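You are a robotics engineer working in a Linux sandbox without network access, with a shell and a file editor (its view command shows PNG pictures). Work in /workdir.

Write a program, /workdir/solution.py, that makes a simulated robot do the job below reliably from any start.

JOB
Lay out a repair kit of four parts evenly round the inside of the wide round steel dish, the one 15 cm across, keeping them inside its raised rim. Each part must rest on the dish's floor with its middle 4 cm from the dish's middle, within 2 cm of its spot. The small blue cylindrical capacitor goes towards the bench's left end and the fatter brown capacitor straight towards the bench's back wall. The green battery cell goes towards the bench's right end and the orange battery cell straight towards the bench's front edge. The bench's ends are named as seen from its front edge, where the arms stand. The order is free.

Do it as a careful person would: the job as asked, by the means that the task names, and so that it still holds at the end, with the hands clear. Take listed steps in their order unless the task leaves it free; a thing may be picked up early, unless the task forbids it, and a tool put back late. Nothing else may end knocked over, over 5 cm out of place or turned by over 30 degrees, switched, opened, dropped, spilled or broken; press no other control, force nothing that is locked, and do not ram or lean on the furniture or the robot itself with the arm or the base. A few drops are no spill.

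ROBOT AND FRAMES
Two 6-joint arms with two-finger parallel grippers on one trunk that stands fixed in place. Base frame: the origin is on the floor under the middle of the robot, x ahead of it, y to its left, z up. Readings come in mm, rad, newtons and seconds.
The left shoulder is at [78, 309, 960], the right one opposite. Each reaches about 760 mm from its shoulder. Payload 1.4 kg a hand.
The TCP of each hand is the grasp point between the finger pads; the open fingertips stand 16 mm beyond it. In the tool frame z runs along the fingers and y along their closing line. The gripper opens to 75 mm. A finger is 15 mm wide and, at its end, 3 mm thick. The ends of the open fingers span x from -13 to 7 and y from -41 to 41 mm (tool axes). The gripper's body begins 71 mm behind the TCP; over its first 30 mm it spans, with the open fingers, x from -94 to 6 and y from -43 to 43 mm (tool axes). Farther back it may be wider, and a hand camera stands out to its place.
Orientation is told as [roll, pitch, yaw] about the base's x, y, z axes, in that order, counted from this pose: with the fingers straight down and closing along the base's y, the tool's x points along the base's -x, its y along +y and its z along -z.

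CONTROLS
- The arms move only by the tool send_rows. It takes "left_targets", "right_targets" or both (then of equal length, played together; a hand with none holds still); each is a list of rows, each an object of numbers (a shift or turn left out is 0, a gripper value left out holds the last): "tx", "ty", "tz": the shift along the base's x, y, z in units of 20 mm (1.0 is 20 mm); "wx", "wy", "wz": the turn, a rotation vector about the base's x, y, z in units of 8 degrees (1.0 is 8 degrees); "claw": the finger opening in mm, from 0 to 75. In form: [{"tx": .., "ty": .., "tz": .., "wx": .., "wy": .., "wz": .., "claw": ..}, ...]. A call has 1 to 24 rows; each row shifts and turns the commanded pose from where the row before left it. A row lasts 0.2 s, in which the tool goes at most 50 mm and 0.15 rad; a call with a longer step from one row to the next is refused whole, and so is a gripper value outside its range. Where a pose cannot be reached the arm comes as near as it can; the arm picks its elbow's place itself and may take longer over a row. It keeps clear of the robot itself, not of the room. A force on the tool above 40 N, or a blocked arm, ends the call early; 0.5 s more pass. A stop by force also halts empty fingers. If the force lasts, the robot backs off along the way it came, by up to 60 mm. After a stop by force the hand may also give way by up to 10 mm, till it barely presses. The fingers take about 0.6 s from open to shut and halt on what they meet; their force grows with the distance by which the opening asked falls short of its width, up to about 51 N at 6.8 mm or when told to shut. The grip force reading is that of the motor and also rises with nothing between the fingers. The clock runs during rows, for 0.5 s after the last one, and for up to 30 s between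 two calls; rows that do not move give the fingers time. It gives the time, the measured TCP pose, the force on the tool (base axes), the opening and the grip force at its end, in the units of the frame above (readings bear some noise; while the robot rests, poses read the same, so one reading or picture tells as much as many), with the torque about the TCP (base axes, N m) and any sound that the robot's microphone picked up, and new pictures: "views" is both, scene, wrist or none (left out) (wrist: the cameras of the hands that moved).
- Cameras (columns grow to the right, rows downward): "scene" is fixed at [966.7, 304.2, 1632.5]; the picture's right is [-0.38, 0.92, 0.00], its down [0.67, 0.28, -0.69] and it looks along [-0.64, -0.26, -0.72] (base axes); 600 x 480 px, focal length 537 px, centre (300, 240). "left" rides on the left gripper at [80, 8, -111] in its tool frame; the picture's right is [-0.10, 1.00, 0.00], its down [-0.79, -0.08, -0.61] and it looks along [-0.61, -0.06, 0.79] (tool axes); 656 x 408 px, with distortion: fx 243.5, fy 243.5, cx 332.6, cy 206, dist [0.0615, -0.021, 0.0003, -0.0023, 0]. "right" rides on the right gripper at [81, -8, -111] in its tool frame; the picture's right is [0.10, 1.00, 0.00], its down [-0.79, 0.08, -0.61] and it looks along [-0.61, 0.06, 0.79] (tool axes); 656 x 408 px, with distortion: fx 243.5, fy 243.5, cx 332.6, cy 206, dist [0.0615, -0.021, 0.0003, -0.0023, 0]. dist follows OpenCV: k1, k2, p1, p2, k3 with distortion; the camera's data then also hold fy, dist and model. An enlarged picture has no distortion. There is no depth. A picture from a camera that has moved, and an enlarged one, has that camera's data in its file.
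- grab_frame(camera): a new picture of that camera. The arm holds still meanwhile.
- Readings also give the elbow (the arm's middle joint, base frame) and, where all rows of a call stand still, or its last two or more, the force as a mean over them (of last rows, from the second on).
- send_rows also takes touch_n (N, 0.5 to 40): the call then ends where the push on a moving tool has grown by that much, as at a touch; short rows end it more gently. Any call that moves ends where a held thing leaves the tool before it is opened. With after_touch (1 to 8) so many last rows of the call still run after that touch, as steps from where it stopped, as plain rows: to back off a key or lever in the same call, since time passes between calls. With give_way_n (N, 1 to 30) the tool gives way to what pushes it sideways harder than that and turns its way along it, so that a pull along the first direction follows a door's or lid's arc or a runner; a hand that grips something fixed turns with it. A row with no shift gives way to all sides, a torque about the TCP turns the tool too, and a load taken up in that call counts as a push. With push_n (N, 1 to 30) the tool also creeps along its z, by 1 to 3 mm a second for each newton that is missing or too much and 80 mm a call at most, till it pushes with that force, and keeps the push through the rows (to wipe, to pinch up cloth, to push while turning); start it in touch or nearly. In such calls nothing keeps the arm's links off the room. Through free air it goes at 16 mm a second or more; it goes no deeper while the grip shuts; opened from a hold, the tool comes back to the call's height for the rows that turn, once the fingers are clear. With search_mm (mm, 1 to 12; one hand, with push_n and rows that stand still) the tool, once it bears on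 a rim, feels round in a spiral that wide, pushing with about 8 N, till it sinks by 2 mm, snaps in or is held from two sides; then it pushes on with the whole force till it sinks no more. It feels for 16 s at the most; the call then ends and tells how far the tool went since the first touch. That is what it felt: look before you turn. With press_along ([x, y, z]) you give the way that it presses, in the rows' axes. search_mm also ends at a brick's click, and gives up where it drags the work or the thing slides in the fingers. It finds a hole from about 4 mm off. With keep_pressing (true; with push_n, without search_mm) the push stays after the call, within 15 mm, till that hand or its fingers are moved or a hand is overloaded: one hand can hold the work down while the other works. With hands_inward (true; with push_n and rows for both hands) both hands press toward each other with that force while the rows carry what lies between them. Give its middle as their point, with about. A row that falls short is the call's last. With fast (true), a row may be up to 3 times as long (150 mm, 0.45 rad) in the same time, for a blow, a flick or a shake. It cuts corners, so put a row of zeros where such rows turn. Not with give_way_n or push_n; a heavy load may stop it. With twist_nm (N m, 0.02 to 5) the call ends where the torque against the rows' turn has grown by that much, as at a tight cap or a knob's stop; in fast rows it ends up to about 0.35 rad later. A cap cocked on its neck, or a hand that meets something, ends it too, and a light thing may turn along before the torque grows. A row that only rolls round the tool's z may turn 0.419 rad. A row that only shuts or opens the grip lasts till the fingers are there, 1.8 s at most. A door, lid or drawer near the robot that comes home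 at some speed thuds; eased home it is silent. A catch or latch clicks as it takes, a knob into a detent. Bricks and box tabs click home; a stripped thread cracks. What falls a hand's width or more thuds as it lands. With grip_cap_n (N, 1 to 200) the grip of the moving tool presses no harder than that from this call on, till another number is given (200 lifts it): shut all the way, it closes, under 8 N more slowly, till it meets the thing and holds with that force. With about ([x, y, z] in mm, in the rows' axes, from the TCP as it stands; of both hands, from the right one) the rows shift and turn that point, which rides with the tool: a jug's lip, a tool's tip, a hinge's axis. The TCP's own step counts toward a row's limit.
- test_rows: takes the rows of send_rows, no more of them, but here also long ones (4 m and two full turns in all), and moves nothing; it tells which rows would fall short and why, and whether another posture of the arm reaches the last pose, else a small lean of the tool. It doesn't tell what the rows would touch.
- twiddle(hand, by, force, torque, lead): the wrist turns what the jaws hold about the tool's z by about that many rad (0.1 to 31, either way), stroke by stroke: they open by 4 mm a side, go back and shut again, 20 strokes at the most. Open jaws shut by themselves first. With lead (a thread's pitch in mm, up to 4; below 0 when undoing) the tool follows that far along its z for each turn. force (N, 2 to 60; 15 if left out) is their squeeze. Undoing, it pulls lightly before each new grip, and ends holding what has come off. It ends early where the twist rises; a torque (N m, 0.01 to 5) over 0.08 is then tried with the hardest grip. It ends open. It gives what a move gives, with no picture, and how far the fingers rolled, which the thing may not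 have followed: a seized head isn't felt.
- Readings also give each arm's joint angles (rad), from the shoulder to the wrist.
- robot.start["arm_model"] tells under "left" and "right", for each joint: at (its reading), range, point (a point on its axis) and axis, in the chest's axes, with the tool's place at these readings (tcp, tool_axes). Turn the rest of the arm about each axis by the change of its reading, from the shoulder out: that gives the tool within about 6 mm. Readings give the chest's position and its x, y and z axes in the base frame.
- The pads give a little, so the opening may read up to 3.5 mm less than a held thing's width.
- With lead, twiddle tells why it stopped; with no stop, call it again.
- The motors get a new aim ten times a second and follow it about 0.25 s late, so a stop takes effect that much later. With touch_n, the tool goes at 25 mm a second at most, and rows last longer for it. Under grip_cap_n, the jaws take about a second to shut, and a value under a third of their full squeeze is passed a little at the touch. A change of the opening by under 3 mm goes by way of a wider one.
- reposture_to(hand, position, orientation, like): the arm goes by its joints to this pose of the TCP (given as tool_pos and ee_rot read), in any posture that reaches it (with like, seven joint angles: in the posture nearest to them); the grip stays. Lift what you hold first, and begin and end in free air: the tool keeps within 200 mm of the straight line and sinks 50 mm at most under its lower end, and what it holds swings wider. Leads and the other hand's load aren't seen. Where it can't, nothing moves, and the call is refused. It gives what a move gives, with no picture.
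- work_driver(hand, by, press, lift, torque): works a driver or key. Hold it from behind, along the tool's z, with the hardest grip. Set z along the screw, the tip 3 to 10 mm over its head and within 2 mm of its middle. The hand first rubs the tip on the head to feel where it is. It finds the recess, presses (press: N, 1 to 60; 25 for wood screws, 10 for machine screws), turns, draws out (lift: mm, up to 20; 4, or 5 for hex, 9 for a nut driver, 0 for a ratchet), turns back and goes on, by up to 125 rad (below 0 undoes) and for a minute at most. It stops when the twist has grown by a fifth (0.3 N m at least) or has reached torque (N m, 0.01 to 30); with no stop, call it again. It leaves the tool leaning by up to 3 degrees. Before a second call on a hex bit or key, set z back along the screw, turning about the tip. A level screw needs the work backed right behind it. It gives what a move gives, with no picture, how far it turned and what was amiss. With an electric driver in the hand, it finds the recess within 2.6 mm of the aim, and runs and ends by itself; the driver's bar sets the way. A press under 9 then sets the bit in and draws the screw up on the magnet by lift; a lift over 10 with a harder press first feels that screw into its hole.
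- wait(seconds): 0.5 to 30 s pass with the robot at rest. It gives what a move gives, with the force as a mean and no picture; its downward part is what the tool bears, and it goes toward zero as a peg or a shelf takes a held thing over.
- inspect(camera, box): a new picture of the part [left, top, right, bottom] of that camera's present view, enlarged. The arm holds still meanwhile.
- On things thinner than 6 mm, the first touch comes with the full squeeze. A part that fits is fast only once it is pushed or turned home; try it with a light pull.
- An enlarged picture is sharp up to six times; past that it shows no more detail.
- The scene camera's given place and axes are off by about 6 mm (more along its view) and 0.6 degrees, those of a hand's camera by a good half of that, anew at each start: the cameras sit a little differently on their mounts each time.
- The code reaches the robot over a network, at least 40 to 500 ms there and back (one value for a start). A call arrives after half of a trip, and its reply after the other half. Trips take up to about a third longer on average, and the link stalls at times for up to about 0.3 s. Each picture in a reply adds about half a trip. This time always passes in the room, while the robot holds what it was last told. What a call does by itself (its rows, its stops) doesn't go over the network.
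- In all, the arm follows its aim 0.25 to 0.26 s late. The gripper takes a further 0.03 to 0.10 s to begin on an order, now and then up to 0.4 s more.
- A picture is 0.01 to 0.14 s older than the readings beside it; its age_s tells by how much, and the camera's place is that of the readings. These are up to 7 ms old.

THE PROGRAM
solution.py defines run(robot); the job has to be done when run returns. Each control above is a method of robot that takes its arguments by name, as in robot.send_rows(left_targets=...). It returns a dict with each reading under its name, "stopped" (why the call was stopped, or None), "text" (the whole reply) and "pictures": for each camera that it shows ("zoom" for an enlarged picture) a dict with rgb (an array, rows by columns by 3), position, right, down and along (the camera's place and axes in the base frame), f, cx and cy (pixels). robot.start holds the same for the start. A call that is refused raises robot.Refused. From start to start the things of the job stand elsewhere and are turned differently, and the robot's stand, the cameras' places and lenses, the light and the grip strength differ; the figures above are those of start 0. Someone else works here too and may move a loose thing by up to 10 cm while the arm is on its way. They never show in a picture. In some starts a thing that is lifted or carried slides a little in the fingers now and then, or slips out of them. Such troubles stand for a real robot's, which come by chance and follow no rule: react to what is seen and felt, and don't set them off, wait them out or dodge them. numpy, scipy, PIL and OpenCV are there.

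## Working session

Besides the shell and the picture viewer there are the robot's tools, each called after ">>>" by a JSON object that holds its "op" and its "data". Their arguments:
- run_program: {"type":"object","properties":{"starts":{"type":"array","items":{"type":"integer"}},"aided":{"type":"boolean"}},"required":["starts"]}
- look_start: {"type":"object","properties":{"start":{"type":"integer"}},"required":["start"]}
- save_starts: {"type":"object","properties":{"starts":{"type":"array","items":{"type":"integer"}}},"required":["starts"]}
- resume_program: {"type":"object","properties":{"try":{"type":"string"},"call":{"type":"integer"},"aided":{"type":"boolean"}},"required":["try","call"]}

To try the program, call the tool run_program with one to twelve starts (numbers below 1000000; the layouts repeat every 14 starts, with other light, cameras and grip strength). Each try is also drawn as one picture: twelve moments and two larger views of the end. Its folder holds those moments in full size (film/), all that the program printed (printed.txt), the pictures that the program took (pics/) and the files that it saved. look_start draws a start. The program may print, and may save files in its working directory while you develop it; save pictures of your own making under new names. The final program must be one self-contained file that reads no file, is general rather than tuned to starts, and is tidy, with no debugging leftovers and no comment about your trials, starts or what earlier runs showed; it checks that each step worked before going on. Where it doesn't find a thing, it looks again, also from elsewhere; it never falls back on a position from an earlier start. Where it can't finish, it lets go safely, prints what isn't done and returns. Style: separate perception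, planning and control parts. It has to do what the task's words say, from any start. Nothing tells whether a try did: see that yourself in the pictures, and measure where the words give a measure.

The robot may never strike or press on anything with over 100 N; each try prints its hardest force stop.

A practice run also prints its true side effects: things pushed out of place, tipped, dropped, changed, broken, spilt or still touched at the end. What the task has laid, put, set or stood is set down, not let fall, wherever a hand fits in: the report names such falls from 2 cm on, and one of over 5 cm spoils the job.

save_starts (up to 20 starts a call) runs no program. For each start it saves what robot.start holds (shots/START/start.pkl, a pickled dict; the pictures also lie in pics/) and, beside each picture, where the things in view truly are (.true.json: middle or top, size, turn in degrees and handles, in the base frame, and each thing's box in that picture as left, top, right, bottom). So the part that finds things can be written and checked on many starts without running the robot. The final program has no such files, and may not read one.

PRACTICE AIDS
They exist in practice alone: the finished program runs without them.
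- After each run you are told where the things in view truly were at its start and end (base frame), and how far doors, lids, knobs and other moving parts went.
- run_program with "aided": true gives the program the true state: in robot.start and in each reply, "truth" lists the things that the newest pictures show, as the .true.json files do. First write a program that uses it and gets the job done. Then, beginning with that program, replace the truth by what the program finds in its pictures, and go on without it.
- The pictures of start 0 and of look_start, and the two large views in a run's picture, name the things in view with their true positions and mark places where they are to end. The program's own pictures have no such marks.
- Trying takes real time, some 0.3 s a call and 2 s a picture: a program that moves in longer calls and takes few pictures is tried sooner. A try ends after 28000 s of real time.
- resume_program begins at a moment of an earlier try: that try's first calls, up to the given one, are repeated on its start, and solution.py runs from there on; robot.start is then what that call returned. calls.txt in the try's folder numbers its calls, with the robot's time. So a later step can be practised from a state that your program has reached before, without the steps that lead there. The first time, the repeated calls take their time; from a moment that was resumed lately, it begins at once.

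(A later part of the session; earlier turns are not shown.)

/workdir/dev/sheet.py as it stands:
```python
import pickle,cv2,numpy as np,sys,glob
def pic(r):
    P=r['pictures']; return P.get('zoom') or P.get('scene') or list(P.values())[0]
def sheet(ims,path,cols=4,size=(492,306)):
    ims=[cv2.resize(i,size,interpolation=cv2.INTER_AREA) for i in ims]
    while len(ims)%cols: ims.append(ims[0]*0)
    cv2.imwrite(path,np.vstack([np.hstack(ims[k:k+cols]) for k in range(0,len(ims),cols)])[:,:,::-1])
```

```bash
cd /workdir; cat runs/007_start0/notes.txt | cut -c1-200; ls runs/007_start0; cat dev/lg.py dev/tr.py dev/load.py
```

```text
1 t3 travel  | left [ 225.8  438.2 1015.8] [-140.    0.   10.] o74.9
2 t6 travel  | right [ 222.5 -436.6 1014. ] [140.   0.  10.] o75.1
3 t6 find_dish <dish [ 466.4 -113.1  901.3] tilt[ 0. -0. -0.] s0.98> 
4 t6 find_dish <dish [ 462.3 -116.4  895.7] tilt[ 0. -0. -0.] s0.95> 
5 t6 recognise_part <blu [474.  373.3 858.3] ax[0.0, -1.0, -0.0] e0.23 1> 
6 t6 recognise_part <bro [509.9 297.4 858.4] ax[0.0, -1.0, -0.0] e0.29 1> 
7 t6 recognise_part <gre [ 473.2 -330.9  861. ] ax[-0.0, -1.0, 0.0] e0.11 1> 
8 t6 recognise_part <ora [ 537.7 -329.1  861.6] ax[-0.0, -1.0, 0.0] e0.15 1> 
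8 t6 survey  blu 444 bro 408 gre 179 ora 245
9 t21 travel  | right [ 461.7 -117.5  983.7] [-156.   -0.   23.] o59.8
10 t21 find_camera_shift [-0.4 -5.2  1. ] 1.00 
11 t21 find_dish <dish [ 470.4 -103.7  894.2] tilt[-2.9 -0.3 -0. ] s0.79> 
12 t28 travel  | right [ 480.2 -324.2  937.2] [-90.   0.  20.] o29.1
14 t28 recognise_part <gre [ 481.8 -320.9  850.6] ax[-0.03, -1.0, 0.0] e0.16 1> 
14 t28 approach <pose [ 481.6 -327.7  861. ] [-92.   0.  20.] o29 c0.0> 
15 t31 lower  | right [ 484.8 -327.3  888.9] [-91.   1.  20.] o29.1
16 t31 recognise_part <gre [ 480.9 -317.5  850.7] ax[-0.03, -1.0, 0.0] e0.24 1> 
17 t33 lower  | right [ 479.7 -325.3  880.2] [-92.  -1.  20.] o29.1
18 t33 recognise_part <gre [ 480.7 -315.2  850.9] ax[-0.03, -1.0, 0.0] e0.26 1> 
24 t40 touch_down 7.49 | right [ 480.4 -324.1  868.7] [-93.  -0.  20.] o28.9
25 t42 grip  | right [ 483.2 -324.2  868.3] [-93.   1.  20.] o13.3
27 t45 rise  | right [ 476.5 -324.2  887. ] [-93.  -2.  20.] o13.3
28 t45 recognise_held_part <gre [-1.  0. 15.] ax[0.92, 0.0, -0.4] e0.21 1> 
29 t47 rise  | right [ 478.4 -323.8  935.9] [-93.  -2.  20.] o13.2
30 t52 travel  | right [ 466.3 -145.2  936. ] [-180.   -0.   23.] o13.2
31 t52 find_dish <dish [ 469.8 -104.3  893.7] tilt[-0.1  1.1 -0. ] s0.92> 
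32 t52 recognise_held_part <gre [-1.2  0.  16.5] ax[0.92, 0.0, -0.39] e0.22 1> 
33 t56 lower  | right [ 467.8 -143.4  915.1] [180.   0.  23.] o13.2
43 t67 touch_down -3.25 | right [ 468.6 -142.2  884.2] [180.  -0.  24.] o13.2
45 t70 release  | right [ 469.  -141.7  884. ] [180.  -0.  24.] o22.2
47 t73 rise  | right [ 466.4 -143.6  941.4] [180.   1.  22.] o22.2
48 t77 travel  | right [ 223.4 -438.2 1023.5] [140.   1.  10.] o22.2
49 t77 find_dish <dish [ 466.2 -113.4  900.9] tilt[ 0. -0. -0.] s0.98> 
50 t77 find_dish <dish [ 462.  -116.6  895.3] tilt[ 0. -0. -0.] s0.95> 
51 t77 recognise_part <blu [473.7 373.4 857.8] ax[0.0, -1.0, -0.0] e0.23 1> 
52 t77 recognise_part <bro [509.7 297.4 858.1] ax[0.01, -1.0, -0.0] e0.28 1> 
53 t77 recognise_part <gre [ 462.  -156.2  872.4] ax[-1.0, -0.02, 0.0] e0.15 1> 
54 t77 recognise_part <ora [ 537.7 -329.2  861.4] ax[-0.01, -1.0, 0.0] e0.15 1> 
54 t77 survey  blu 444 bro 408 gre 4 ora 246
55 t87 travel  | right [ 541.3 -317.9  941. ] [90. -3. 20.] o29.3
57 t87 recognise_part <ora [ 550.  -322.6  860.2] ax[-0.01, -1.0, 0.0] e0.05 1> 
57 t87 approach <pose [ 549.4 -323.7  871.4] [89. -3. 20.] o29 c0.6> 
58 t90 lower  | right [ 547.5 -321.4  895.8] [89. -3. 20.] o29.3
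59 t90 recognise_part <ora [ 548.3 -322.4  859.9] ax[-0.02, -1.0, 0.0] e0.07 1> 
68 t101 touch_down -2.45 | right [ 549.8 -322.2  868.6] [89. -3. 20.] o29.3
69 t103 grip  | right [ 548.8 -322.8  868.7] [89. -3. 20.] o13.6
71 t106 rise  | right [ 545.1 -323.2  889.4] [89. -2. 20.] o13.6
72 t106 recognise_held_part <ora [ 2.9  0.  11.1] ax[-0.95, -0.0, 0.3] e0.16 1> 
73 t108 rise  | right [ 540.5 -322.6  934.8] [89. -2. 20.] o13.6
75 t117 travel  | right [ 429.5 -110.5  931.1] [-90.   0.  17.] o13.6
76 t117 find_dish <dish [ 467.2 -105.5  893.2] tilt[-0.1 -0.5 -0. ] s0.89> 
77 t117 recognise_held_part <ora [ 1.6  0.  12.2] ax[-0.95, -0.0, 0.31] e0.12 1> 
78 t120 lower  | right [ 427.9 -109.6  911.4] [-90.   0.  18.] o13.6
87 t131 touch_down -0.78 | right [ 428.8 -109.3  883.7] [-90.   0.  18.] o13.6
89 t133 release  | right [ 432.9 -108.6  884.1] [-89.   1.  18.] o22.3
91 t136 rise  | right [ 426.2 -110.7  941.9] [-90.  -1.  17.] o22.5
93 t143 travel  | right [ 224.1 -437.  1020.6] [141.  -0.  10.] o22.5
94 t143 find_dish <dish [ 466.1 -113.4  900.8] tilt[ 0. -0. -0.] s0.97> 
95 t143 find_dish <dish [ 462.2 -116.5  895.5] tilt[ 0. -0. -0.] s0.94> 
96 t143 recognise_part <blu [473.9 373.4 858.1] ax[0.0, -1.0, -0.0] e0.24 1> 
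97 t143 recognise_part <bro [509.8 297.4 858.3] ax[0.01, -1.0, -0.0] e0.28 1> 
98 t143 recognise_part <gre [ 461.5 -156.2  872.4] ax[-1.0, -0.02, 0.0] e0.18 1> 
99 t143 recognise_part <ora [ 421.2 -122.8  869.6] ax[-0.01, 1.0, 0.0] e0.39 1> 
99 t143 survey  blu 444 bro 408 gre 5 ora 2
101 t156 travel  | left [413.3 -62.3 977.3] [134.   0.  21.] o60.3
102 t156 find_camera_shift [ 1.   3.  -2.6] 1.00 
103 t156 find_dish <dish [ 469.7 -105.9  891.7] tilt[-0.2 -0.6 -0. ] s0.87> 
105 t166 travel  | left [480.9 374.5 935.5] [-90.   0.  31.] o28.0
107 t166 recognise_part <blu [479.7 388.1 851.1] ax[-0.0, -1.0, -0.0] e0.10 1> 
107 t166 approach <pose [479.7 381.6 862.1] [-90.   0.  32.] o28 c0.2> 
108 t170 lower  | left [481.7 382.3 889.5] [-90.   0.  32.] o28.0
109 t170 recognise_part <blu [479.3 387.4 851.9] ax[-0.01, -1.0, -0.0] e0.09 1> 
117 t179 touch_down 3.24 | left [480.1 382.  866.1] [-90.   0.  32.] o27.9
118 t181 grip  | left [478.  381.8 865.9] [-90.  -0.  33.] o11.1
120 t184 rise  | left [477.3 382.1 884.6] [-90.  -1.  32.] o11.1
121 t184 recognise_held_part <blu [ 1.2  0.  16.8] ax[0.87, -0.0, -0.49] e0.71 1> 
122 t186 rise  | left [478.6 382.  935.1] [-90.  -1.  32.] o11.1
124 t193 travel  | left [469.9 -55.3 937.7] [-179.    8.   30.] o11.0
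125 t193 find_dish <dish [ 472.9 -106.8  887.6] tilt[ 1.5 -0.9 -0. ] s0.83> 
126 t193 recognise_held_part <blu [ 1.7 -0.  17.8] ax[0.83, -0.0, -0.56] e0.29 1> 
127 t197 lower  | left [470.6 -65.6 908.6] [180.   5.  34.] o11.0
135 t206 touch_down 0.49 | left [472.5 -69.5 882.1] [179.   5.  35.] o11.0
137 t209 release  | left [473.  -71.2 883. ] [179.   5.  35.] o19.9
139 t212 rise  | left [469.3 -63.4 945. ] [180.   4.  34.] o19.9
140 t217 travel  | left [ 224.5  436.8 1016.3] [-140.   -0.   10.] o19.9
141 t217 find_dish <dish [ 466.2 -113.4  900.8] tilt[ 0. -0. -0.] s0.97> 
142 t217 find_dish <dish [ 462.  -116.6  895.3] tilt[ 0. -0. -0.] s0.94> 
143 t217 recognise_part <blu [462.  -82.9 869. ] ax[-1.0, -0.02, 0.0] e0.73 1> 
144 t217 recognise_part <bro [509.7 297.4 858.1] ax[0.01, -1.0, -0.0] e0.28 1> 
145 t217 recognise_part <gre [ 461.5 -156.2  872.3] ax[-1.0, -0.02, 0.0] e0.17 1> 
146 t217 recognise_part <ora [ 420.9 -123.   869.5] ax[-0.01, 1.0, 0.0] e0.38 1> 
146 t217 survey  blu 9 bro 408 gre 5 ora 3
148 t230 travel  | left [505.6 318.4 929.3] [91. -3. 36.] o30.0
150 t230 recognise_part <bro [516.7 298.6 850.8] ax[0.01, -1.0, -0.0] e0.14 1> 
150 t230 approach <pose [516.1 306.6 860.9] [90. -3. 37.] o30 c0.0> 
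151 t233 lower  | left [516.8 307.4 893.1] [90. -4. 37.] o30.0
152 t233 recognise_part <bro [516.3 297.3 850.6] ax[-0.01, 1.0, 0.0] e0.18 0> 
153 t235 lower  | left [514.  304.9 882.2] [90. -3. 37.] o30.0
154 t235 recognise_part <bro [516.6 290.4 847.1] ax[0.05, -1.0, -0.0] e0.48 1> 
155 t237 lower  | left [511.8 297.5 871.3] [93. -2. 37.] o30.0
156 t237 recognise_part <bro [521.4 274.3 838.7] ax[0.27, -0.96, -0.0] e0.52 0> 
157 t240 lower  | left [518.3 280.1 871.9] [105.  -3.  38.] o30.0
158 t240 recognise_part <bro [519.  298.8 852.6] ax[0.01, -1.0, -0.0] e0.28 0> 
159 t242 lower  | left [519.1 303.3 879.9] [91. -4. 37.] o30.0
160 t242 recognise_part <bro [516.1 293.3 847.1] ax[0.05, -1.0, -0.0] e0.51 1> 
162 t246 rise  | left [494.7 304.  942.2] [91. -3. 37.] o30.0
164 t253 travel  | left [ 225.8  436.6 1016.8] [-141.    0.   10.] o30.0
165 t253 find_dish <dish [ 466.1 -113.4  900.8] tilt[ 0. -0. -0.] s0.97> 
166 t253 find_dish <dish [ 462.  -116.6  895.3] tilt[ 0. -0. -0.] s0.94> 
167 t253 recognise_part <blu [462.  -82.9 869. ] ax[-1.0, -0.02, 0.0] e0.73 1> 
168 t253 recognise_part <bro [509.7 297.4 858.1] ax[0.0, -1.0, -0.0] e0.29 1> 
169 t253 recognise_part <gre [ 461.5 -156.2  872.3] ax[-1.0, -0.02, 0.0] e0.17 1> 
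170 t253 recognise_part <ora [ 420.9 -123.1  869.4] ax[-0.01, 1.0, 0.0] e0.38 1> 
170 t253 survey  blu 9 bro 408 gre 5 ora 3
172 t266 travel  | left [505.3 317.8 931.8] [91. -3. 37.] o30.0
174 t266 recognise_part <bro [516.4 299.  850.7] ax[0.0, -1.0, -0.0] e0.12 1> 
174 t266 approach <pose [515.8 307.1 860.8] [90. -3. 37.] o30 c0.0> 
175 t269 lower  | left [516.1 308.  891.6] [90. -4. 37.] o30.0
176 t269 recognise_part <bro [516.5 297.2 851.1] ax[-0.01, 1.0, 0.0] e0.17 0> 
183 t278 touch_down 5.67 | left [516.9 306.6 866.9] [90. -4. 37.] o30.0
184 t280 grip  | left [516.6 305.5 866.3] [90. -4. 37.] o14.6
186 t282 rise  | left [511.5 304.7 883.7] [90. -2. 37.] o14.6
187 t282 recognise_held_part  
188 t284 rise  | left [494.7 303.1 930. ] [90. -2. 38.] o14.6
189 t290 travel  | left [495.6 -95.5 937.1] [110. -12.  37.] o14.6
190 t290 find_dish <dish [ 471.4 -108.8  890.7] tilt[-1.   0.3 -0. ] s0.92> 
191 t290 recognise_held_part <bro [ 4.6  0.  13. ] ax[-0.67, 0.0, 0.74] e0.62 1> 
192 t294 travel  | left [503.3 -97.5 914.2] [110.  -4.  47.] o14.6
193 t294 find_dish <dish [ 472.9 -108.4  891.3] tilt[ 0.6  0.  -0. ] s0.82> 
194 t294 recognise_held_part  
195 t297 lower  | left [505.2 -98.  910.3] [110.  -4.  49.] o14.6
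205 t308 touch_down 1.03 | left [511.5 -99.6 884. ] [110.  -5.  51.] o14.6
207 t311 release  | left [511.4 -99.6 883.9] [110.  -5.  51.] o23.3
209 t314 rise  | left [504.6 -97.5 942.6] [110.  -4.  49.] o23.3
211 t321 travel  | left [ 225.2  436.1 1025.6] [-141.    0.   10.] o23.3
212 t321 find_dish <dish [ 466.2 -113.4  900.9] tilt[ 0. -0. -0.] s0.97> 
213 t321 find_dish <dish [ 462.  -116.6  895.3] tilt[ 0. -0. -0.] s0.94> 
214 t321 recognise_part <blu [462.  -82.9 869. ] ax[-1.0, -0.02, 0.0] e0.74 1> 
215 t321 recognise_part <bro [ 497.2 -115.4  867.1] ax[0.27, -0.96, -0.0] e1.01 1> 
216 t321 recognise_part <gre [ 461.5 -156.2  872.3] ax[-1.0, -0.02, 0.0] e0.17 1> 
217 t321 recognise_part <ora [ 421.1 -122.8  869.7] ax[-0.01, 1.0, 0.0] e0.36 1> 
217 t321 survey  blu 9 bro 6 gre 5 ora 2
calls.txt
film
film.png
log.pkl
notes.txt
pics
printed.txt
solution.py
exec(open('dev/load.py').read())
def unpack(r):
    r=dict(r); r['pictures']={k:{**p,'rgb':cv2.imdecode(p['rgb'],1)} for k,p in r['pictures'].items()}; return r
def log(run):
    s,L=pickle.load(open(glob.glob(f'runs/{run}*/log.pkl')[0],'rb')); return s,L
def rows(run,a,b):
    s,L=log(run); last={}
    for i,(n,kw,r) in enumerate(L,1):
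        if n!='send_rows': 
            if a<=i<=b: print(i,n,kw)
            continue
        side='left' if 'left_targets' in kw else 'right'; R=kw[side+'_targets']
        d=np.array([sum(x.get(k,0) for x in R) for k in('tx','ty','tz','wx','wy','wz')])*[20,20,20,8,8,8]
        p=np.array(r[side+'_tool_pos']); 
        if a<=i<=b: print(i,'t',r['time_s'],side[0],len(R),'cmd',d,'moved',p-last.get(side,p),'at',p,'F',r[side+'_force'],'o',r[side+'_opening'],r[side+'_gripper_force'],np.round(r[side+'_joint angles'],3).tolist() if len(sys.argv)>5 else '',r['stopped'] or '')
        last[side]=p
def pics(run,idx,cols=3):
    s,L=log(run); ims=[]
    for i in idx:
        im=pic(unpack(L[i-1][2]))['rgb'].copy(); cv2.putText(im,str(i),(5,25),0,0.8,(255,255,0),2); ims.append(im)
    sheet(ims,'dev/a.png',cols=cols,size=(656,408) if cols<=3 else (492,306))
if __name__=='__main__':
    if sys.argv[1]=='rows': rows(sys.argv[2],int(sys.argv[3]),int(sys.argv[4]))
    else: pics(sys.argv[2],[int(x) for x in sys.argv[3:]],3 if len(sys.argv)<13 else 4)
exec(open('dev/lg.py').read().split("if __name__=='__main__':\n    if sys")[0])
s,L=log(sys.argv[1]); a,b=int(sys.argv[2]),int(sys.argv[3]); last=None
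for i,(n,kw,r) in enumerate(L,1):
    if not a<=i<=b: continue
    o=' | '.join('%s%d %s y%.0f t%s'%(t['name'][:3],t['size'][0],np.array(t['centre']).astype(int).tolist(),t['yaw'],t.get('tilt')) for t in r.get('truth',[]) if t['name'] in('capacitor','battery cell') or 'dish' in t['name'])
    if o!=last and o: print(i,n[:4],o); last=o
import glob,sys,pickle,time,json
sys.path.insert(0,'dev')
from sheet import *
exec(''.join(open(f).read() for f in sorted(glob.glob('src/*.py'))))
np.set_printoptions(suppress=True,linewidth=220,precision=1)
def rpy2R(r): return Rotation.from_euler('xyz',r).as_matrix()@FINGERS_DOWN
def draw_dish(v,fit,im=None):
    im=v.rgb.copy() if im is None else im
    if fit:
        px,n,vis=dish_outline(v.turned(fit.tilt),np.r_[fit.rim,0,0],60)
        for p in px[vis]: cv2.circle(im,tuple(np.rint(p).astype(int).tolist()),2,(255,0,0),-1)
    return im
```

```bash
cd /workdir; cat runs/007_start1/notes.txt | cut -c1-170 | head -150
```

```text
1 t3 travel  | left [ 225.8  438.9 1015.6] [-141.    0.   10.] o75.3
2 t6 travel  | right [ 222.1 -436.9 1015.1] [140.   0.  10.] o75.1
3 t6 find_dish <dish [496.5 -75.5 885.4] tilt[ 0. -0. -0.] s0.99> 
4 t6 find_dish <dish [496.8 -86.  879.3] tilt[-0. -0. -0.] s0.90> 
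5 t6 recognise_part <blu [490.1 284.  841.3] ax[0.01, -1.0, -0.0] e0.23 1> 
6 t6 recognise_part <bro [518.8 395.  842.5] ax[0.0, -1.0, -0.0] e0.33 1> 
7 t6 recognise_part <gre [ 464.9 -273.6  844.1] ax[0.0, -1.0, 0.0] e0.11 1> 
8 t6 recognise_part <ora [ 592.8 -250.8  845.3] ax[-0.0, -1.0, 0.0] e0.15 1> 
8 t6 survey  blu 324 bro 475 gre 155 ora 217
9 t22 travel  | right [495.3 -86.9 967.5] [-154.   -0.   22.] o59.8
10 t22 find_camera_shift [-0.4 -3.   2. ] 1.00 
11 t22 find_dish <dish [506.  -79.8 890.5] tilt[ 1.8 -2.5 -0. ] s0.76> 
12 t30 travel  | right [ 475.4 -272.9  932.8] [-90.   1.  20.] o28.8
14 t30 recognise_part <gre [ 477.6 -259.7  852.1] ax[0.11, -0.99, 0.0] e0.13 1> 
14 t30 approach <pose [ 478.3 -266.6  862.4] [-84.   0.  20.] o29 c0.0> 
15 t33 lower  | right [ 478.2 -270.7  888.8] [-84.   0.  20.] o28.8
16 t33 recognise_part <gre [ 474.3 -259.1  852.2] ax[0.12, -0.99, 0.0] e0.09 1> 
17 t35 lower  | right [ 474.2 -265.2  883.4] [-83.  -0.  20.] o28.8
18 t35 recognise_part <gre [ 473.9 -259.   852.8] ax[0.12, -0.99, 0.0] e0.10 1> 
24 t43 touch_down 4.40 | right [ 475.5 -264.7  867.5] [-83.  -0.  20.] o28.9
25 t46 grip  | right [ 475.9 -264.6  867.4] [-83.  -0.  20.] o13.6
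27 t48 rise  | right [ 471.6 -264.6  886.8] [-82.  -2.  20.] o13.6
28 t48 recognise_held_part <gre [-0.6  0.  14.8] ax[0.94, -0.0, -0.35] e0.19 1> 
29 t51 rise  | right [ 475.4 -264.4  933.1] [-83.  -1.  20.] o13.6
30 t56 travel  | right [ 504.  -120.2  933.2] [-180.   -0.   20.] o13.6
31 t56 find_dish <dish [495.4 -82.5 889.4] tilt[-0.4  0.2 -0. ] s0.91> 
32 t56 recognise_held_part <gre [-1.  0. 17.] ax[0.94, -0.0, -0.35] e0.25 1> 
33 t60 lower  | right [ 491.9 -122.   899.7] [180.   1.  19.] o13.6
41 t70 touch_down -1.49 | right [ 492.4 -122.4  882.8] [180.   0.  20.] o13.6
43 t73 release  | right [ 492.  -122.3  883.1] [180.   0.  20.] o22.2
44 t75 rise  | right [ 491.7 -122.3  937.8] [180.   0.  20.] o22.2
45 t79 travel  | right [ 223.4 -437.2 1018.3] [140.   0.  10.] o22.2
46 t79 find_dish <dish [496.5 -76.1 885. ] tilt[-0. -0. -0.] s0.93> 
47 t79 find_dish <dish [496.8 -85.9 879.4] tilt[-0. -0. -0.] s0.93> 
48 t79 recognise_part <blu [490.1 284.  841.3] ax[0.01, -1.0, -0.0] e0.23 1> 
49 t79 recognise_part <bro [518.7 395.1 842.6] ax[0.0, -1.0, -0.0] e0.38 1> 
50 t79 recognise_part <gre [ 491.4 -137.2  852.3] ax[-0.99, 0.12, 0.0] e0.39 1> 
51 t79 recognise_part <ora [ 592.8 -250.8  845.4] ax[-0.0, -1.0, 0.0] e0.15 1> 
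51 t79 survey  blu 324 bro 475 gre 14 ora 217
53 t92 travel  | left [449.6 -42.7 967.6] [139.   0.  22.] o59.9
54 t92 find_camera_shift [ 3.6 -4.6 -2.2] 1.00 
55 t92 find_dish <dish [500.1 -77.  893.3] tilt[ 1.6 -1.4 -0. ] s0.88> 
57 t102 travel  | left [491.7 283.4 934.2] [-90.   0.  32.] o28.3
59 t102 recognise_part <blu [496.6 300.6 853.8] ax[0.07, -1.0, -0.0] e0.10 1> 
59 t102 approach <pose [497.  294.1 864.8] [-86.   0.  32.] o28 c0.6> 
60 t106 lower  | left [499.4 294.5 890.4] [-86.   0.  32.] o28.3
61 t106 recognise_part <blu [494.9 297.9 853.8] ax[0.08, -1.0, -0.0] e0.09 1> 
62 t107 lower  | left [495.8 293.1 884.8] [-86.  -0.  32.] o28.3
63 t107 recognise_part <blu [494.3 296.  854.3] ax[0.07, -1.0, -0.0] e0.11 1> 
70 t117 touch_down 2.70 | left [494.9 291.5 868. ] [-85.   0.  32.] o27.9
71 t119 grip  | left [495.7 291.  868. ] [-85.   0.  32.] o11.1
72 t121 rise  | left [492.7 291.1 881.5] [-85.  -1.  32.] o11.1
73 t121 recognise_held_part <blu [ 3.7  0.  12.2] ax[0.88, -0.0, -0.47] e0.84 1> 
74 t123 rise  | left [468.8 290.3 928.2] [-85.  -1.  32.] o11.1
75 t128 travel  | left [506.1 -27.2 938.6] [-180.   12.   28.] o11.1
76 t128 find_dish <dish [505.1 -83.7 889.7] tilt[ 2.3 -0.3 -0. ] s0.84> 
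77 t128 recognise_held_part <blu [ 3.5 -0.  13.7] ax[0.83, -0.0, -0.56] e0.34 1> 
78 t132 travel  | left [507.1 -40.5 931. ] [-180.    5.   35.] o11.1
79 t132 find_dish <dish [504.4 -83.  890.7] tilt[-0.   0.3 -0. ] s0.85> 
80 t132 recognise_held_part <blu [ 4.4  0.  13.9] ax[0.81, -0.0, -0.59] e0.28 1> 
81 t136 travel  | left [506.9 -42.9 918.6] [171.  -0.  36.] o11.1
82 t136 find_dish <dish [502.8 -83.2 893.8] tilt[-0.6  0.5 -0. ] s0.87> 
83 t136 recognise_held_part <blu [ 4.3  0.  13.8] ax[0.74, -0.0, -0.68] e0.47 1> 
84 t140 travel  | left [502.8 -46.6 924.9] [170.  -4.  42.] o11.1
85 t140 find_dish <dish [502.8 -82.5 893.5] tilt[ 0.6  0.2 -0. ] s0.86> 
86 t140 recognise_held_part <blu [ 3.6  0.  14.5] ax[0.76, -0.0, -0.65] e0.53 1> 
87 t144 lower  | left [502.3 -45.5 911.5] [170.  -4.  41.] o11.1
96 t155 touch_down 1.31 | left [503.6 -45.3 886.3] [170.  -4.  42.] o11.1
98 t158 release  | left [503.2 -45.8 886.1] [170.  -4.  42.] o20.3
100 t161 rise  | left [501.2 -46.5 944.9] [170.  -5.  41.] o20.3
101 t166 travel  | left [ 224.7  438.5 1022.7] [-140.   -0.   10.] o20.3
102 t166 find_dish <dish [496.6 -76.  884.9] tilt[ 0. -0. -0.] s0.93> 
103 t166 find_dish <dish [496.8 -85.9 879.4] tilt[-0. -0. -0.] s0.92> 
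104 t166 recognise_part  
105 t166 recognise_part <bro [518.8 394.8 842.3] ax[-0.0, -1.0, -0.0] e0.38 1> 
106 t166 recognise_part <gre [ 491.4 -137.   852.6] ax[-0.99, 0.13, 0.0] e0.37 1> 
107 t166 recognise_part <ora [ 592.8 -250.7  845.4] ax[-0.0, -1.0, 0.0] e0.16 1> 
107 t166 survey  blu inf bro 475 gre 14 ora 217
108 t178 travel  | left [522.8 394.4 933.9] [-90.   0.  36.] o30.0
110 t178 recognise_part <bro [525.3 408.  859.2] ax[0.06, -1.0, -0.0] e0.12 1> 
110 t178 approach <pose [525.2 400.  869.3] [-86.   3.  37.] o30 c0.0> 
111 t182 lower  | left [524.2 399.1 890.3] [-87.   2.  37.] o30.0
112 t182 recognise_part <bro [522.7 405.6 859.5] ax[0.07, -1.0, -0.0] e0.15 1> 
120 t192 touch_down -1.79 | left [525.6 398.4 867.8] [-87.   3.  37.] o30.0
121 t194 grip  | left [525.5 399.  867.7] [-87.   3.  37.] o14.6
123 t197 rise  | left [520.2 398.5 888.2] [-87.   2.  37.] o14.6
124 t197 recognise_held_part <bro [ 1.9  0.  12.2] ax[0.76, -0.0, -0.65] e0.70 1> 
125 t200 rise  | left [520.6 398.4 936.6] [-87.   2.  37.] o14.6
127 t209 travel  | left [531.8 -75.9 936.2] [101. -12.  41.] o14.5
128 t209 find_dish <dish [497.4 -83.8 892.8] tilt[-1.4 -2.5 -0. ] s0.97> 
129 t209 recognise_held_part <bro [ 7.2  0.  12.8] ax[0.67, -0.0, -0.74] e1.45 1> 
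130 t213 travel  | left [533.9 -86.8 932.2] [110.  -8.  48.] o14.5
131 t213 find_dish <dish [496.8 -84.5 893.4] tilt[ 0.2 -0.1 -0. ] s0.91> 
132 t213 recognise_held_part <bro [ 5.   0.  17.1] ax[0.64, -0.0, -0.77] e0.73 1> 
133 t217 lower  | left [529.8 -83.  905. ] [110.  -4.  49.] o14.5
142 t228 touch_down -0.79 | left [538.  -85.4 887.3] [110.  -5.  51.] o14.5
144 t231 release  | left [536.7 -84.4 883.1] [110.  -4.  51.] o23.6
146 t234 rise  | left [530.7 -84.  943.6] [110.  -3.  50.] o23.6
148 t241 travel  | left [ 225.3  434.8 1023.5] [-141.    0.   10.] o23.6
149 t241 find_dish <dish [496.6 -74.7 885.7] tilt[ 0. -0. -0.] s0.91> 
150 t241 find_dish <dish [496.8 -86.1 879.3] tilt[-0. -0. -0.] s0.94> 
151 t241 recognise_part  
152 t241 recognise_part  
153 t241 recognise_part  
154 t241 recognise_part <bro [ 538.6 -106.9  854.8] ax[-0.28, 0.96, 0.0] e0.37 1> 
155 t241 recognise_part <gre [ 491.4 -137.4  852.4] ax[-0.99, 0.12, 0.0] e0.38 1> 
156 t241 recognise_part <ora [ 592.9 -250.9  845.3] ax[-0.0, -1.0, 0.0] e0.15 1> 
156 t241 survey  blu inf bro 15 gre 14 ora 217
158 t257 travel  | right [ 578.8 -256.9  939.5] [-91.  15.  26.] o25.4
160 t257 recognise_part <ora [ 608.1 -234.2  853.9] ax[0.11, -0.99, 0.0] e0.17 1> 
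160 t257 approach <pose [ 604.8 -243.3  867.3] [-84.  18.  26.] o21 c6.9> 
161 t260 lower  | right [ 598.3 -242.6  895.1] [-83.  18.  26.] o25.4
162 t260 recognise_part <ora [ 605.5 -236.8  853.4] ax[0.11, -0.99, 0.0] e0.22 1> 
163 t262 lower  | right [ 592.5 -244.8  880.9] [-83.  17.  26.] o25.4
164 t262 recognise_part <ora [ 604.6 -237.6  854.5] ax[0.1, -0.99, 0.0] e0.25 1> 
165 t264 lower  | right [ 597.1 -246.5  885.4] [-84.  18.  26.] o25.4
166 t264 recognise_part <ora [ 604.8 -238.2  853.5] ax[0.11, -0.99, 0.0] e0.29 1> 
167 t266 lower  | right [ 597.3 -247.8  885.9] [-84.  18.  26.] o25.4
168 t266 recognise_part <ora [ 604.8 -238.1  853.6] ax[0.1, -0.99, 0.0] e0.21 1> 
169 t268 lower  | right [ 594.3 -247.8  879.4] [-84.  17.  26.] o25.4
170 t268 recognise_part <ora [ 604.1 -237.4  854.3] ax[0.1, -0.99, 0.0] e0.33 1> 
171 t271 rise  | right [ 576.2 -249.5  933.2] [-84.  17.  26.] o25.4
173 t278 travel  | right [ 225.4 -438.2 1022.8] [141.   0.  10.] o25.4
174 t278 find_dish <dish [496.6 -74.5 885.8] tilt[ 0. -0. -0.] s0.91> 
175 t278 find_dish <dish [496.8 -86.1 879.3] tilt[-0. -0. -0.] s0.94> 
176 t278 recognise_part  
177 t278 recognise_part  
178 t278 recognise_part <bro [ 538.6 -107.   854.7] ax[-0.28, 0.96, 0.0] e0.38 1> 
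179 t278 recognise_part <gre [ 491.4 -137.2  852.4] ax[-0.99, 0.12, 0.0] e0.37 1> 
180 t278 recognise_part <ora [ 592.9 -250.9  845.3] ax[-0.0, -1.0, 0.0] e0.15 1> 
180 t278 survey  blu inf bro 15 gre 14 ora 217
182 t293 travel  | right [ 579.2 -256.2  940.9] [-90.  15.  26.] o25.4
184 t293 recognise_part <ora [ 608.4 -233.9  853.3] ax[0.11, -0.99, 0.0] e0.22 1> 
184 t293 approach <pose [ 605.  -243.   866.7] [-84.  18.  26.] o21 c6.9> 
185 t297 lower  | right [ 596.9 -244.2  888.7] [-84.  18.  26.] o25.4
186 t297 recognise_part <ora [ 604.8 -235.2  853.4] ax[0.11, -0.99, 0.0] e0.24 1> 
187 t299 lower  | right [ 596.3 -244.4  882. ] [-84.  18.  26.] o25.4
188 t299 recognise_part <ora [ 604.4 -235.3  853.9] ax[0.11, -0.99, 0.0] e0.23 1> 
196 t310 touch_down 3.88 | right [ 602.1 -243.7  871.2] [-84.  19.  26.] o25.4
197 t312 grip  | right [ 602.2 -243.3  871.2] [-83.  19.  26.] o13.7
199 t315 rise  | right [ 585.9 -244.1  888.6] [-83.  17.  26.] o13.7
200 t315 recognise_held_part <ora [ 2.4  0.  18.3] ax[0.89, 0.0, -0.46] e0.21 1> 
201 t317 rise  | right [ 573.5 -245.7  937.8] [-83.  17.  26.] o13.7
202 t321 travel  | right [468.3 -84.8 941.5] [-90.   0.  27.] o13.7
203 t321 find_dish <dish [502.6 -70.2 890.2] tilt[-2.   4.2 -0. ] s0.84> 
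204 t321 recognise_held_part <ora [ 1.4 -0.  19.3] ax[0.89, 0.0, -0.46] e0.34 1> 
205 t324 travel  | right [464.2 -77.3 925.5] [-90.  -1.  27.] o13.7
206 t324 find_dish <dish [503.6 -69.5 890.9] tilt[-0.1  0.3 -0. ] s0.94> 
207 t324 recognise_held_part <ora [ 1.9  0.  19. ] ax[0.89, 0.0, -0.46] e0.25 1> 
208 t328 lower  | right [461.  -70.6 912.2] [-90.  -0.  28.] o13.7
```

```bash
cd /workdir; python dev/lg.py pics 007_start0 150 152 154 156 187 191 109 121 126
```

```text
(no output)
```

View /workdir/dev/a.png

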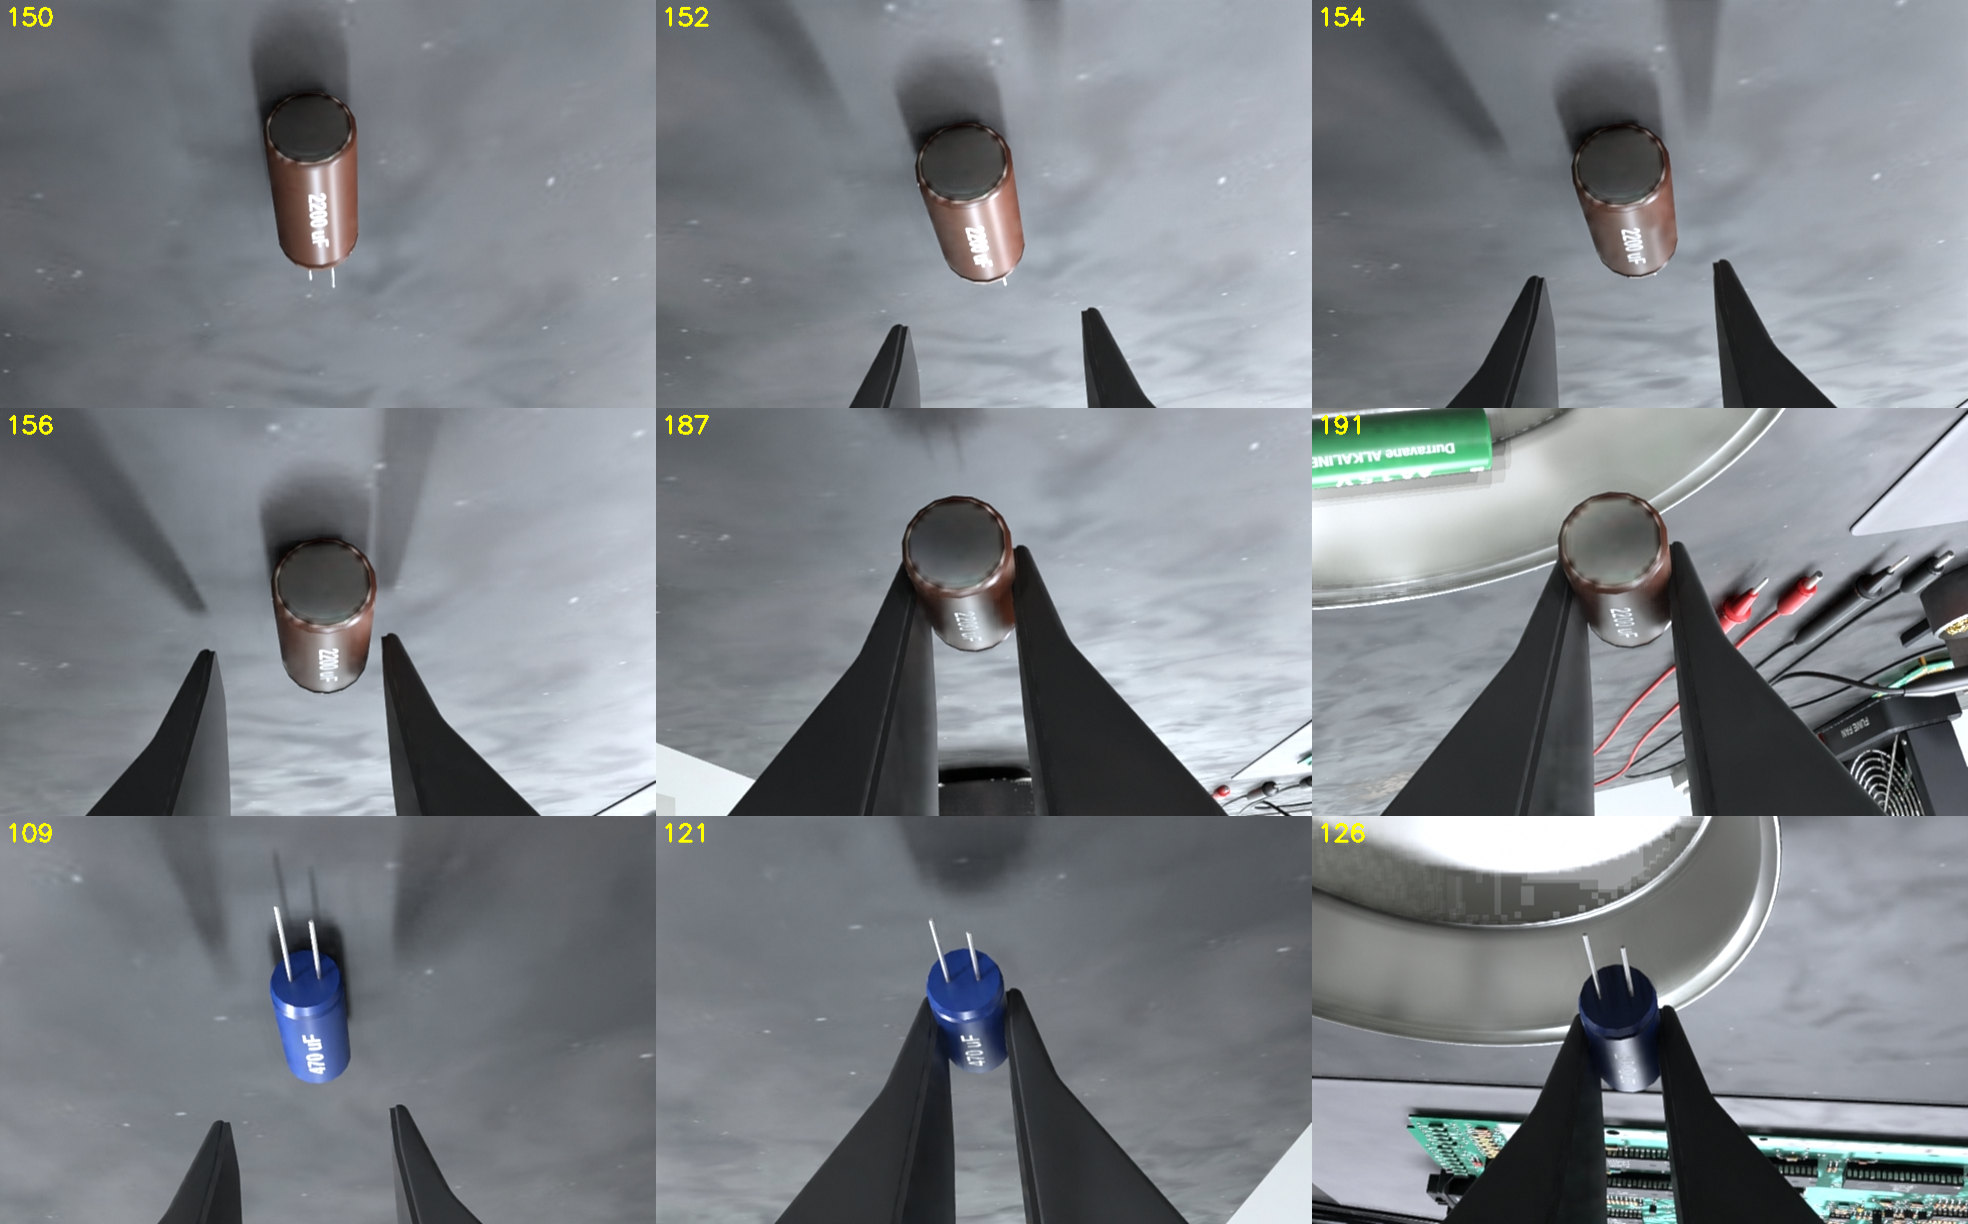

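```bash
cd /workdir; python dev/lg.py rows 007_start1 157 201 j | cut -c1-250; python - <<'E'
import pickle
s=pickle.load(open('/workdir/shots/0/start.pkl','rb'))
print(s['arm_model']['right']['range'])
E
```

```text
157 t 254.7 r 24 cmd [304.3 157.5 -71.1  -0.6 -12.  117. ] moved [303.6 154.8 -66.5] at [ 527.  -282.4  951.8] F [-9.8, 0.2, -2.5] o 25.4 0.1 [0.016, 0.539, 0.0, 1.257, 1.052, 1.26, -1.288] 
158 t 256.6 r 5 cmd [ 52.2  27.  -12.2   2.6  -2.1  15.4] moved [ 51.8  25.5 -12.3] at [ 578.8 -256.9  939.5] F [-13.1, -0.2, -4.5] o 25.4 0.1 [0.031, 0.827, 0.0, 0.833, 1.241, 1.157, -1.531] 
159 grab_frame {'camera': 'right'}
160 inspect {'camera': 'right', 'box': [252, 68, 400, 160]}
161 t 260.4 r 8 cmd [ 18.2  12.7 -48.2   0.5  -2.8   7. ] moved [ 19.5  14.3 -44.4] at [ 598.3 -242.6  895.1] F [-2.7, -0.6, 1.0] o 25.4 0.0 [0.045, 0.895, 0.0, 0.897, 1.107, 1.119, -1.653] 
162 inspect {'camera': 'right', 'box': [247, 91, 427, 203]}
163 t 262.5 r 2 cmd [-3.9 -4.2 -4.3  0.   0.4 -0.3] moved [ -5.8  -2.2 -14.2] at [ 592.5 -244.8  880.9] F [5.3, 0.3, 0.4] o 25.4 0.0 [0.042, 0.894, 0.0, 0.951, 1.077, 1.119, -1.655] 
164 inspect {'camera': 'right', 'box': [230, 102, 418, 218]}
165 t 264.4 r 2 cmd [ 4.5 -2.3  0.   0.1 -0.9 -0.6] moved [ 4.6 -1.7  4.5] at [ 597.1 -246.5  885.4] F [-5.6, 0.7, -1.1] o 25.4 0.1 [0.037, 0.895, 0.0, 0.935, 1.075, 1.119, -1.653] 
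166 inspect {'camera': 'right', 'box': [242, 103, 426, 218]}
167 t 266.1 r 2 cmd [-1.7 -1.5  0.   0.1  0.  -0.1] moved [ 0.2 -1.3  0.5] at [ 597.3 -247.8  885.9] F [2.8, 0.2, 0.5] o 25.4 0.2 [0.035, 0.894, 0.0, 0.935, 1.075, 1.119, -1.653] 
168 inspect {'camera': 'right', 'box': [244, 103, 427, 216]}
169 t 267.9 r 2 cmd [-2.  -0.   0.   0.   0.1  0. ] moved [-3.   0.  -6.5] at [ 594.3 -247.8  879.4] F [-0.9, -0.7, -0.6] o 25.4 0.0 [0.035, 0.894, 0.0, 0.958, 1.065, 1.119, -1.653] 
170 inspect {'camera': 'right', 'box': [234, 107, 420, 223]}
171 t 270.6 r 6 cmd [-17.8  -1.9  57.1   0.    0.    0. ] moved [-18.1  -1.7  53.8] at [ 576.2 -249.5  933.2] F [-5.1, 0.2, -3.7] o 25.4 0.1 [0.033, 0.805, 0.0, 0.902, 1.215, 1.119, -1.653] 
172 t 276.2 r 24 cmd [-301.6 -159.7   69.7   -3.5   15.  -112. ] moved [-296.5 -158.3   78.6] at [ 279.7 -407.8 1011.8] F [2.7, -0.2, 1.9] o 25.4 0.1 [-0.394, -0.113, 0.0, 1.792, 1.265, 1.616, -0.18] 
173 t 278.2 r 6 cmd [-52.1 -27.6  12.1   2.3   0.3 -26.7] moved [-54.3 -30.4  11. ] at [ 225.4 -438.2 1022.8] F [0.6, 1.2, -1.6] o 25.4 0.0 [-0.661, -0.176, 0.0, 1.799, 1.361, 1.62, 0.017] 
174 grab_frame {'camera': 'scene'}
175 inspect {'camera': 'scene', 'box': [179, 148, 303, 248]}
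176 inspect {'camera': 'scene', 'box': [205, 191, 270, 243]}
177 inspect {'camera': 'scene', 'box': [168, 156, 228, 204]}
178 inspect {'camera': 'scene', 'box': [188, 179, 251, 230]}
179 inspect {'camera': 'scene', 'box': [213, 171, 275, 221]}
180 inspect {'camera': 'scene', 'box': [166, 150, 226, 198]}
181 t 291.3 r 24 cmd [304.3 157.5 -74.9  -0.6 -12.  117. ] moved [300.8 156.2 -72.7] at [ 526.2 -282.   950.1] F [-11.0, -0.3, -3.4] o 25.4 0.0 [0.016, 0.534, 0.0, 1.271, 1.038, 1.262, -1.283] 
182 t 293.1 r 5 cmd [ 52.2  27.  -12.9   2.6  -2.1  15.4] moved [53.  25.8 -9.2] at [ 579.2 -256.2  940.9] F [-13.0, -0.2, -3.1] o 25.4 0.1 [0.033, 0.833, 0.0, 0.817, 1.253, 1.155, -1.534] 
183 grab_frame {'camera': 'right'}
184 inspect {'camera': 'right', 'box': [252, 65, 402, 158]}
185 t 296.9 r 8 cmd [ 18.   12.3 -50.2   0.4  -2.9   6.8] moved [ 17.7  12.  -52.2] at [ 596.9 -244.2  888.7] F [-7.5, -0.2, -0.9] o 25.4 0.0 [0.044, 0.904, 0.0, 0.902, 1.103, 1.122, -1.648] 
186 inspect {'camera': 'right', 'box': [240, 98, 421, 210]}
187 t 299.1 r 2 cmd [-2.5 -0.9  0.   0.1 -0.4  0.1] moved [-0.6 -0.2 -6.7] at [ 596.3 -244.4  882. ] F [7.0, -0.5, 1.4] o 25.4 0.0 [0.042, 0.902, 0.0, 0.934, 1.075, 1.121, -1.651] 
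188 inspect {'camera': 'right', 'box': [239, 105, 424, 220]}
189 t 301.2 r 3 cmd [ 2.4  0.3 -7.7  0.   0.   0. ] moved [ 2.   0.5 -1.8] at [ 598.3 -243.9  880.2] F [1.7, -0.6, 1.1] o 25.4 0.0 [0.042, 0.902, 0.0, 0.941, 1.058, 1.121, -1.651] 
190 t 302.3 r 2 cmd [ 1.9  0.2 -5.9  0.   0.   0. ] moved [ 1.6  0.  -2.1] at [ 599.9 -243.9  878.1] F [-6.4, 0.6, 0.0] o 25.4 0.2 [0.044, 0.904, 0.0, 0.949, 1.042, 1.121, -1.651] 
191 t 303.6 r 2 cmd [ 1.2  0.1 -3.8  0.   0.   0. ] moved [ 1.9  0.2 -0.8] at [ 601.8 -243.7  877.3] F [-1.8, -0.5, 1.1] o 25.4 0.2 [0.044, 0.906, 0.0, 0.949, 1.033, 1.121, -1.651] 
192 t 304.8 r 2 cmd [-1.  -0.4 -3.   0.   0.   0. ] moved [ 0.4  0.1 -2.6] at [ 602.2 -243.6  874.7] F [0.2, -0.8, 2.1] o 25.4 0.0 [0.044, 0.906, 0.0, 0.96, 1.021, 1.121, -1.651] 
193 t 306.0 r 2 cmd [ 0.9  0.1 -3.   0.   0.   0. ] moved [-0.1  0.1 -3.4] at [ 602.1 -243.5  871.3] F [3.1, -0.7, 3.1] o 25.4 0.0 [0.044, 0.909, 0.0, 0.967, 1.014, 1.121, -1.651] 
194 t 307.2 r 2 cmd [ 0.9  0.1 -3.   0.   0.   0. ] moved [ 0.1 -0.3 -0.4] at [ 602.2 -243.8  870.9] F [-0.6, -0.6, 3.4] o 25.4 0.0 [0.042, 0.911, 0.0, 0.967, 1.014, 1.121, -1.651] 
195 t 308.4 r 2 cmd [ 0.9  0.1 -3.   0.   0.   0. ] moved [ 0.   0.3 -0.1] at [ 602.2 -243.5  870.8] F [-3.5, -0.9, 3.9] o 25.4 0.2 [0.044, 0.911, 0.0, 0.967, 1.014, 1.121, -1.651] 
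196 t 309.6 r 2 cmd [-1.7 -0.2  5.5  0.   0.   0. ] moved [-0.1 -0.2  0.4] at [ 602.1 -243.7  871.2] F [-3.6, 0.0, 0.7] o 25.4 0.1 [0.044, 0.911, 0.0, 0.965, 1.014, 1.121, -1.651] 
197 t 312.0 r 4 cmd [0. 0. 0. 0. 0. 0.] moved [0.1 0.4 0. ] at [ 602.2 -243.3  871.2] F [-2.0, -1.3, 2.1] o 13.7 22.1 [0.044, 0.911, 0.0, 0.965, 1.014, 1.121, -1.653] 
198 t 313.4 r 3 cmd [-7.1 -0.8 21.   0.   0.   0. ] moved [-8.5 -0.3  3.4] at [ 593.7 -243.6  874.6] F [8.6, -0.3, -0.1] o 13.7 21.3 [0.044, 0.894, 0.0, 0.976, 1.045, 1.121, -1.655] 
199 t 314.8 r 3 cmd [-5.5 -0.6 17.6  0.   0.   0. ] moved [-7.8 -0.5 14. ] at [ 585.9 -244.1  888.6] F [-0.1, -1.0, -1.9] o 13.7 21.6 [0.044, 0.864, 0.0, 0.974, 1.091, 1.121, -1.655] 
200 inspect {'camera': 'right', 'box': [240, 125, 422, 238]}
201 t 317.3 r 6 cmd [-13.9  -1.6  46.4   0.    0.    0. ] moved [-12.4  -1.6  49.2] at [ 573.5 -245.7  937.8] F [1.9, -0.2, -1.0] o 13.7 21.8 [0.042, 0.799, 0.0, 0.892, 1.236, 1.121, -1.658] 
[[-2.58309, 3.01942], [-1.53589, 2.05949], [0.0, 0.0], [0.03491, 3.05433], [-1.53589, 1.53589], [0.03491, 3.10669], [-2.05949, 2.05949]]
```

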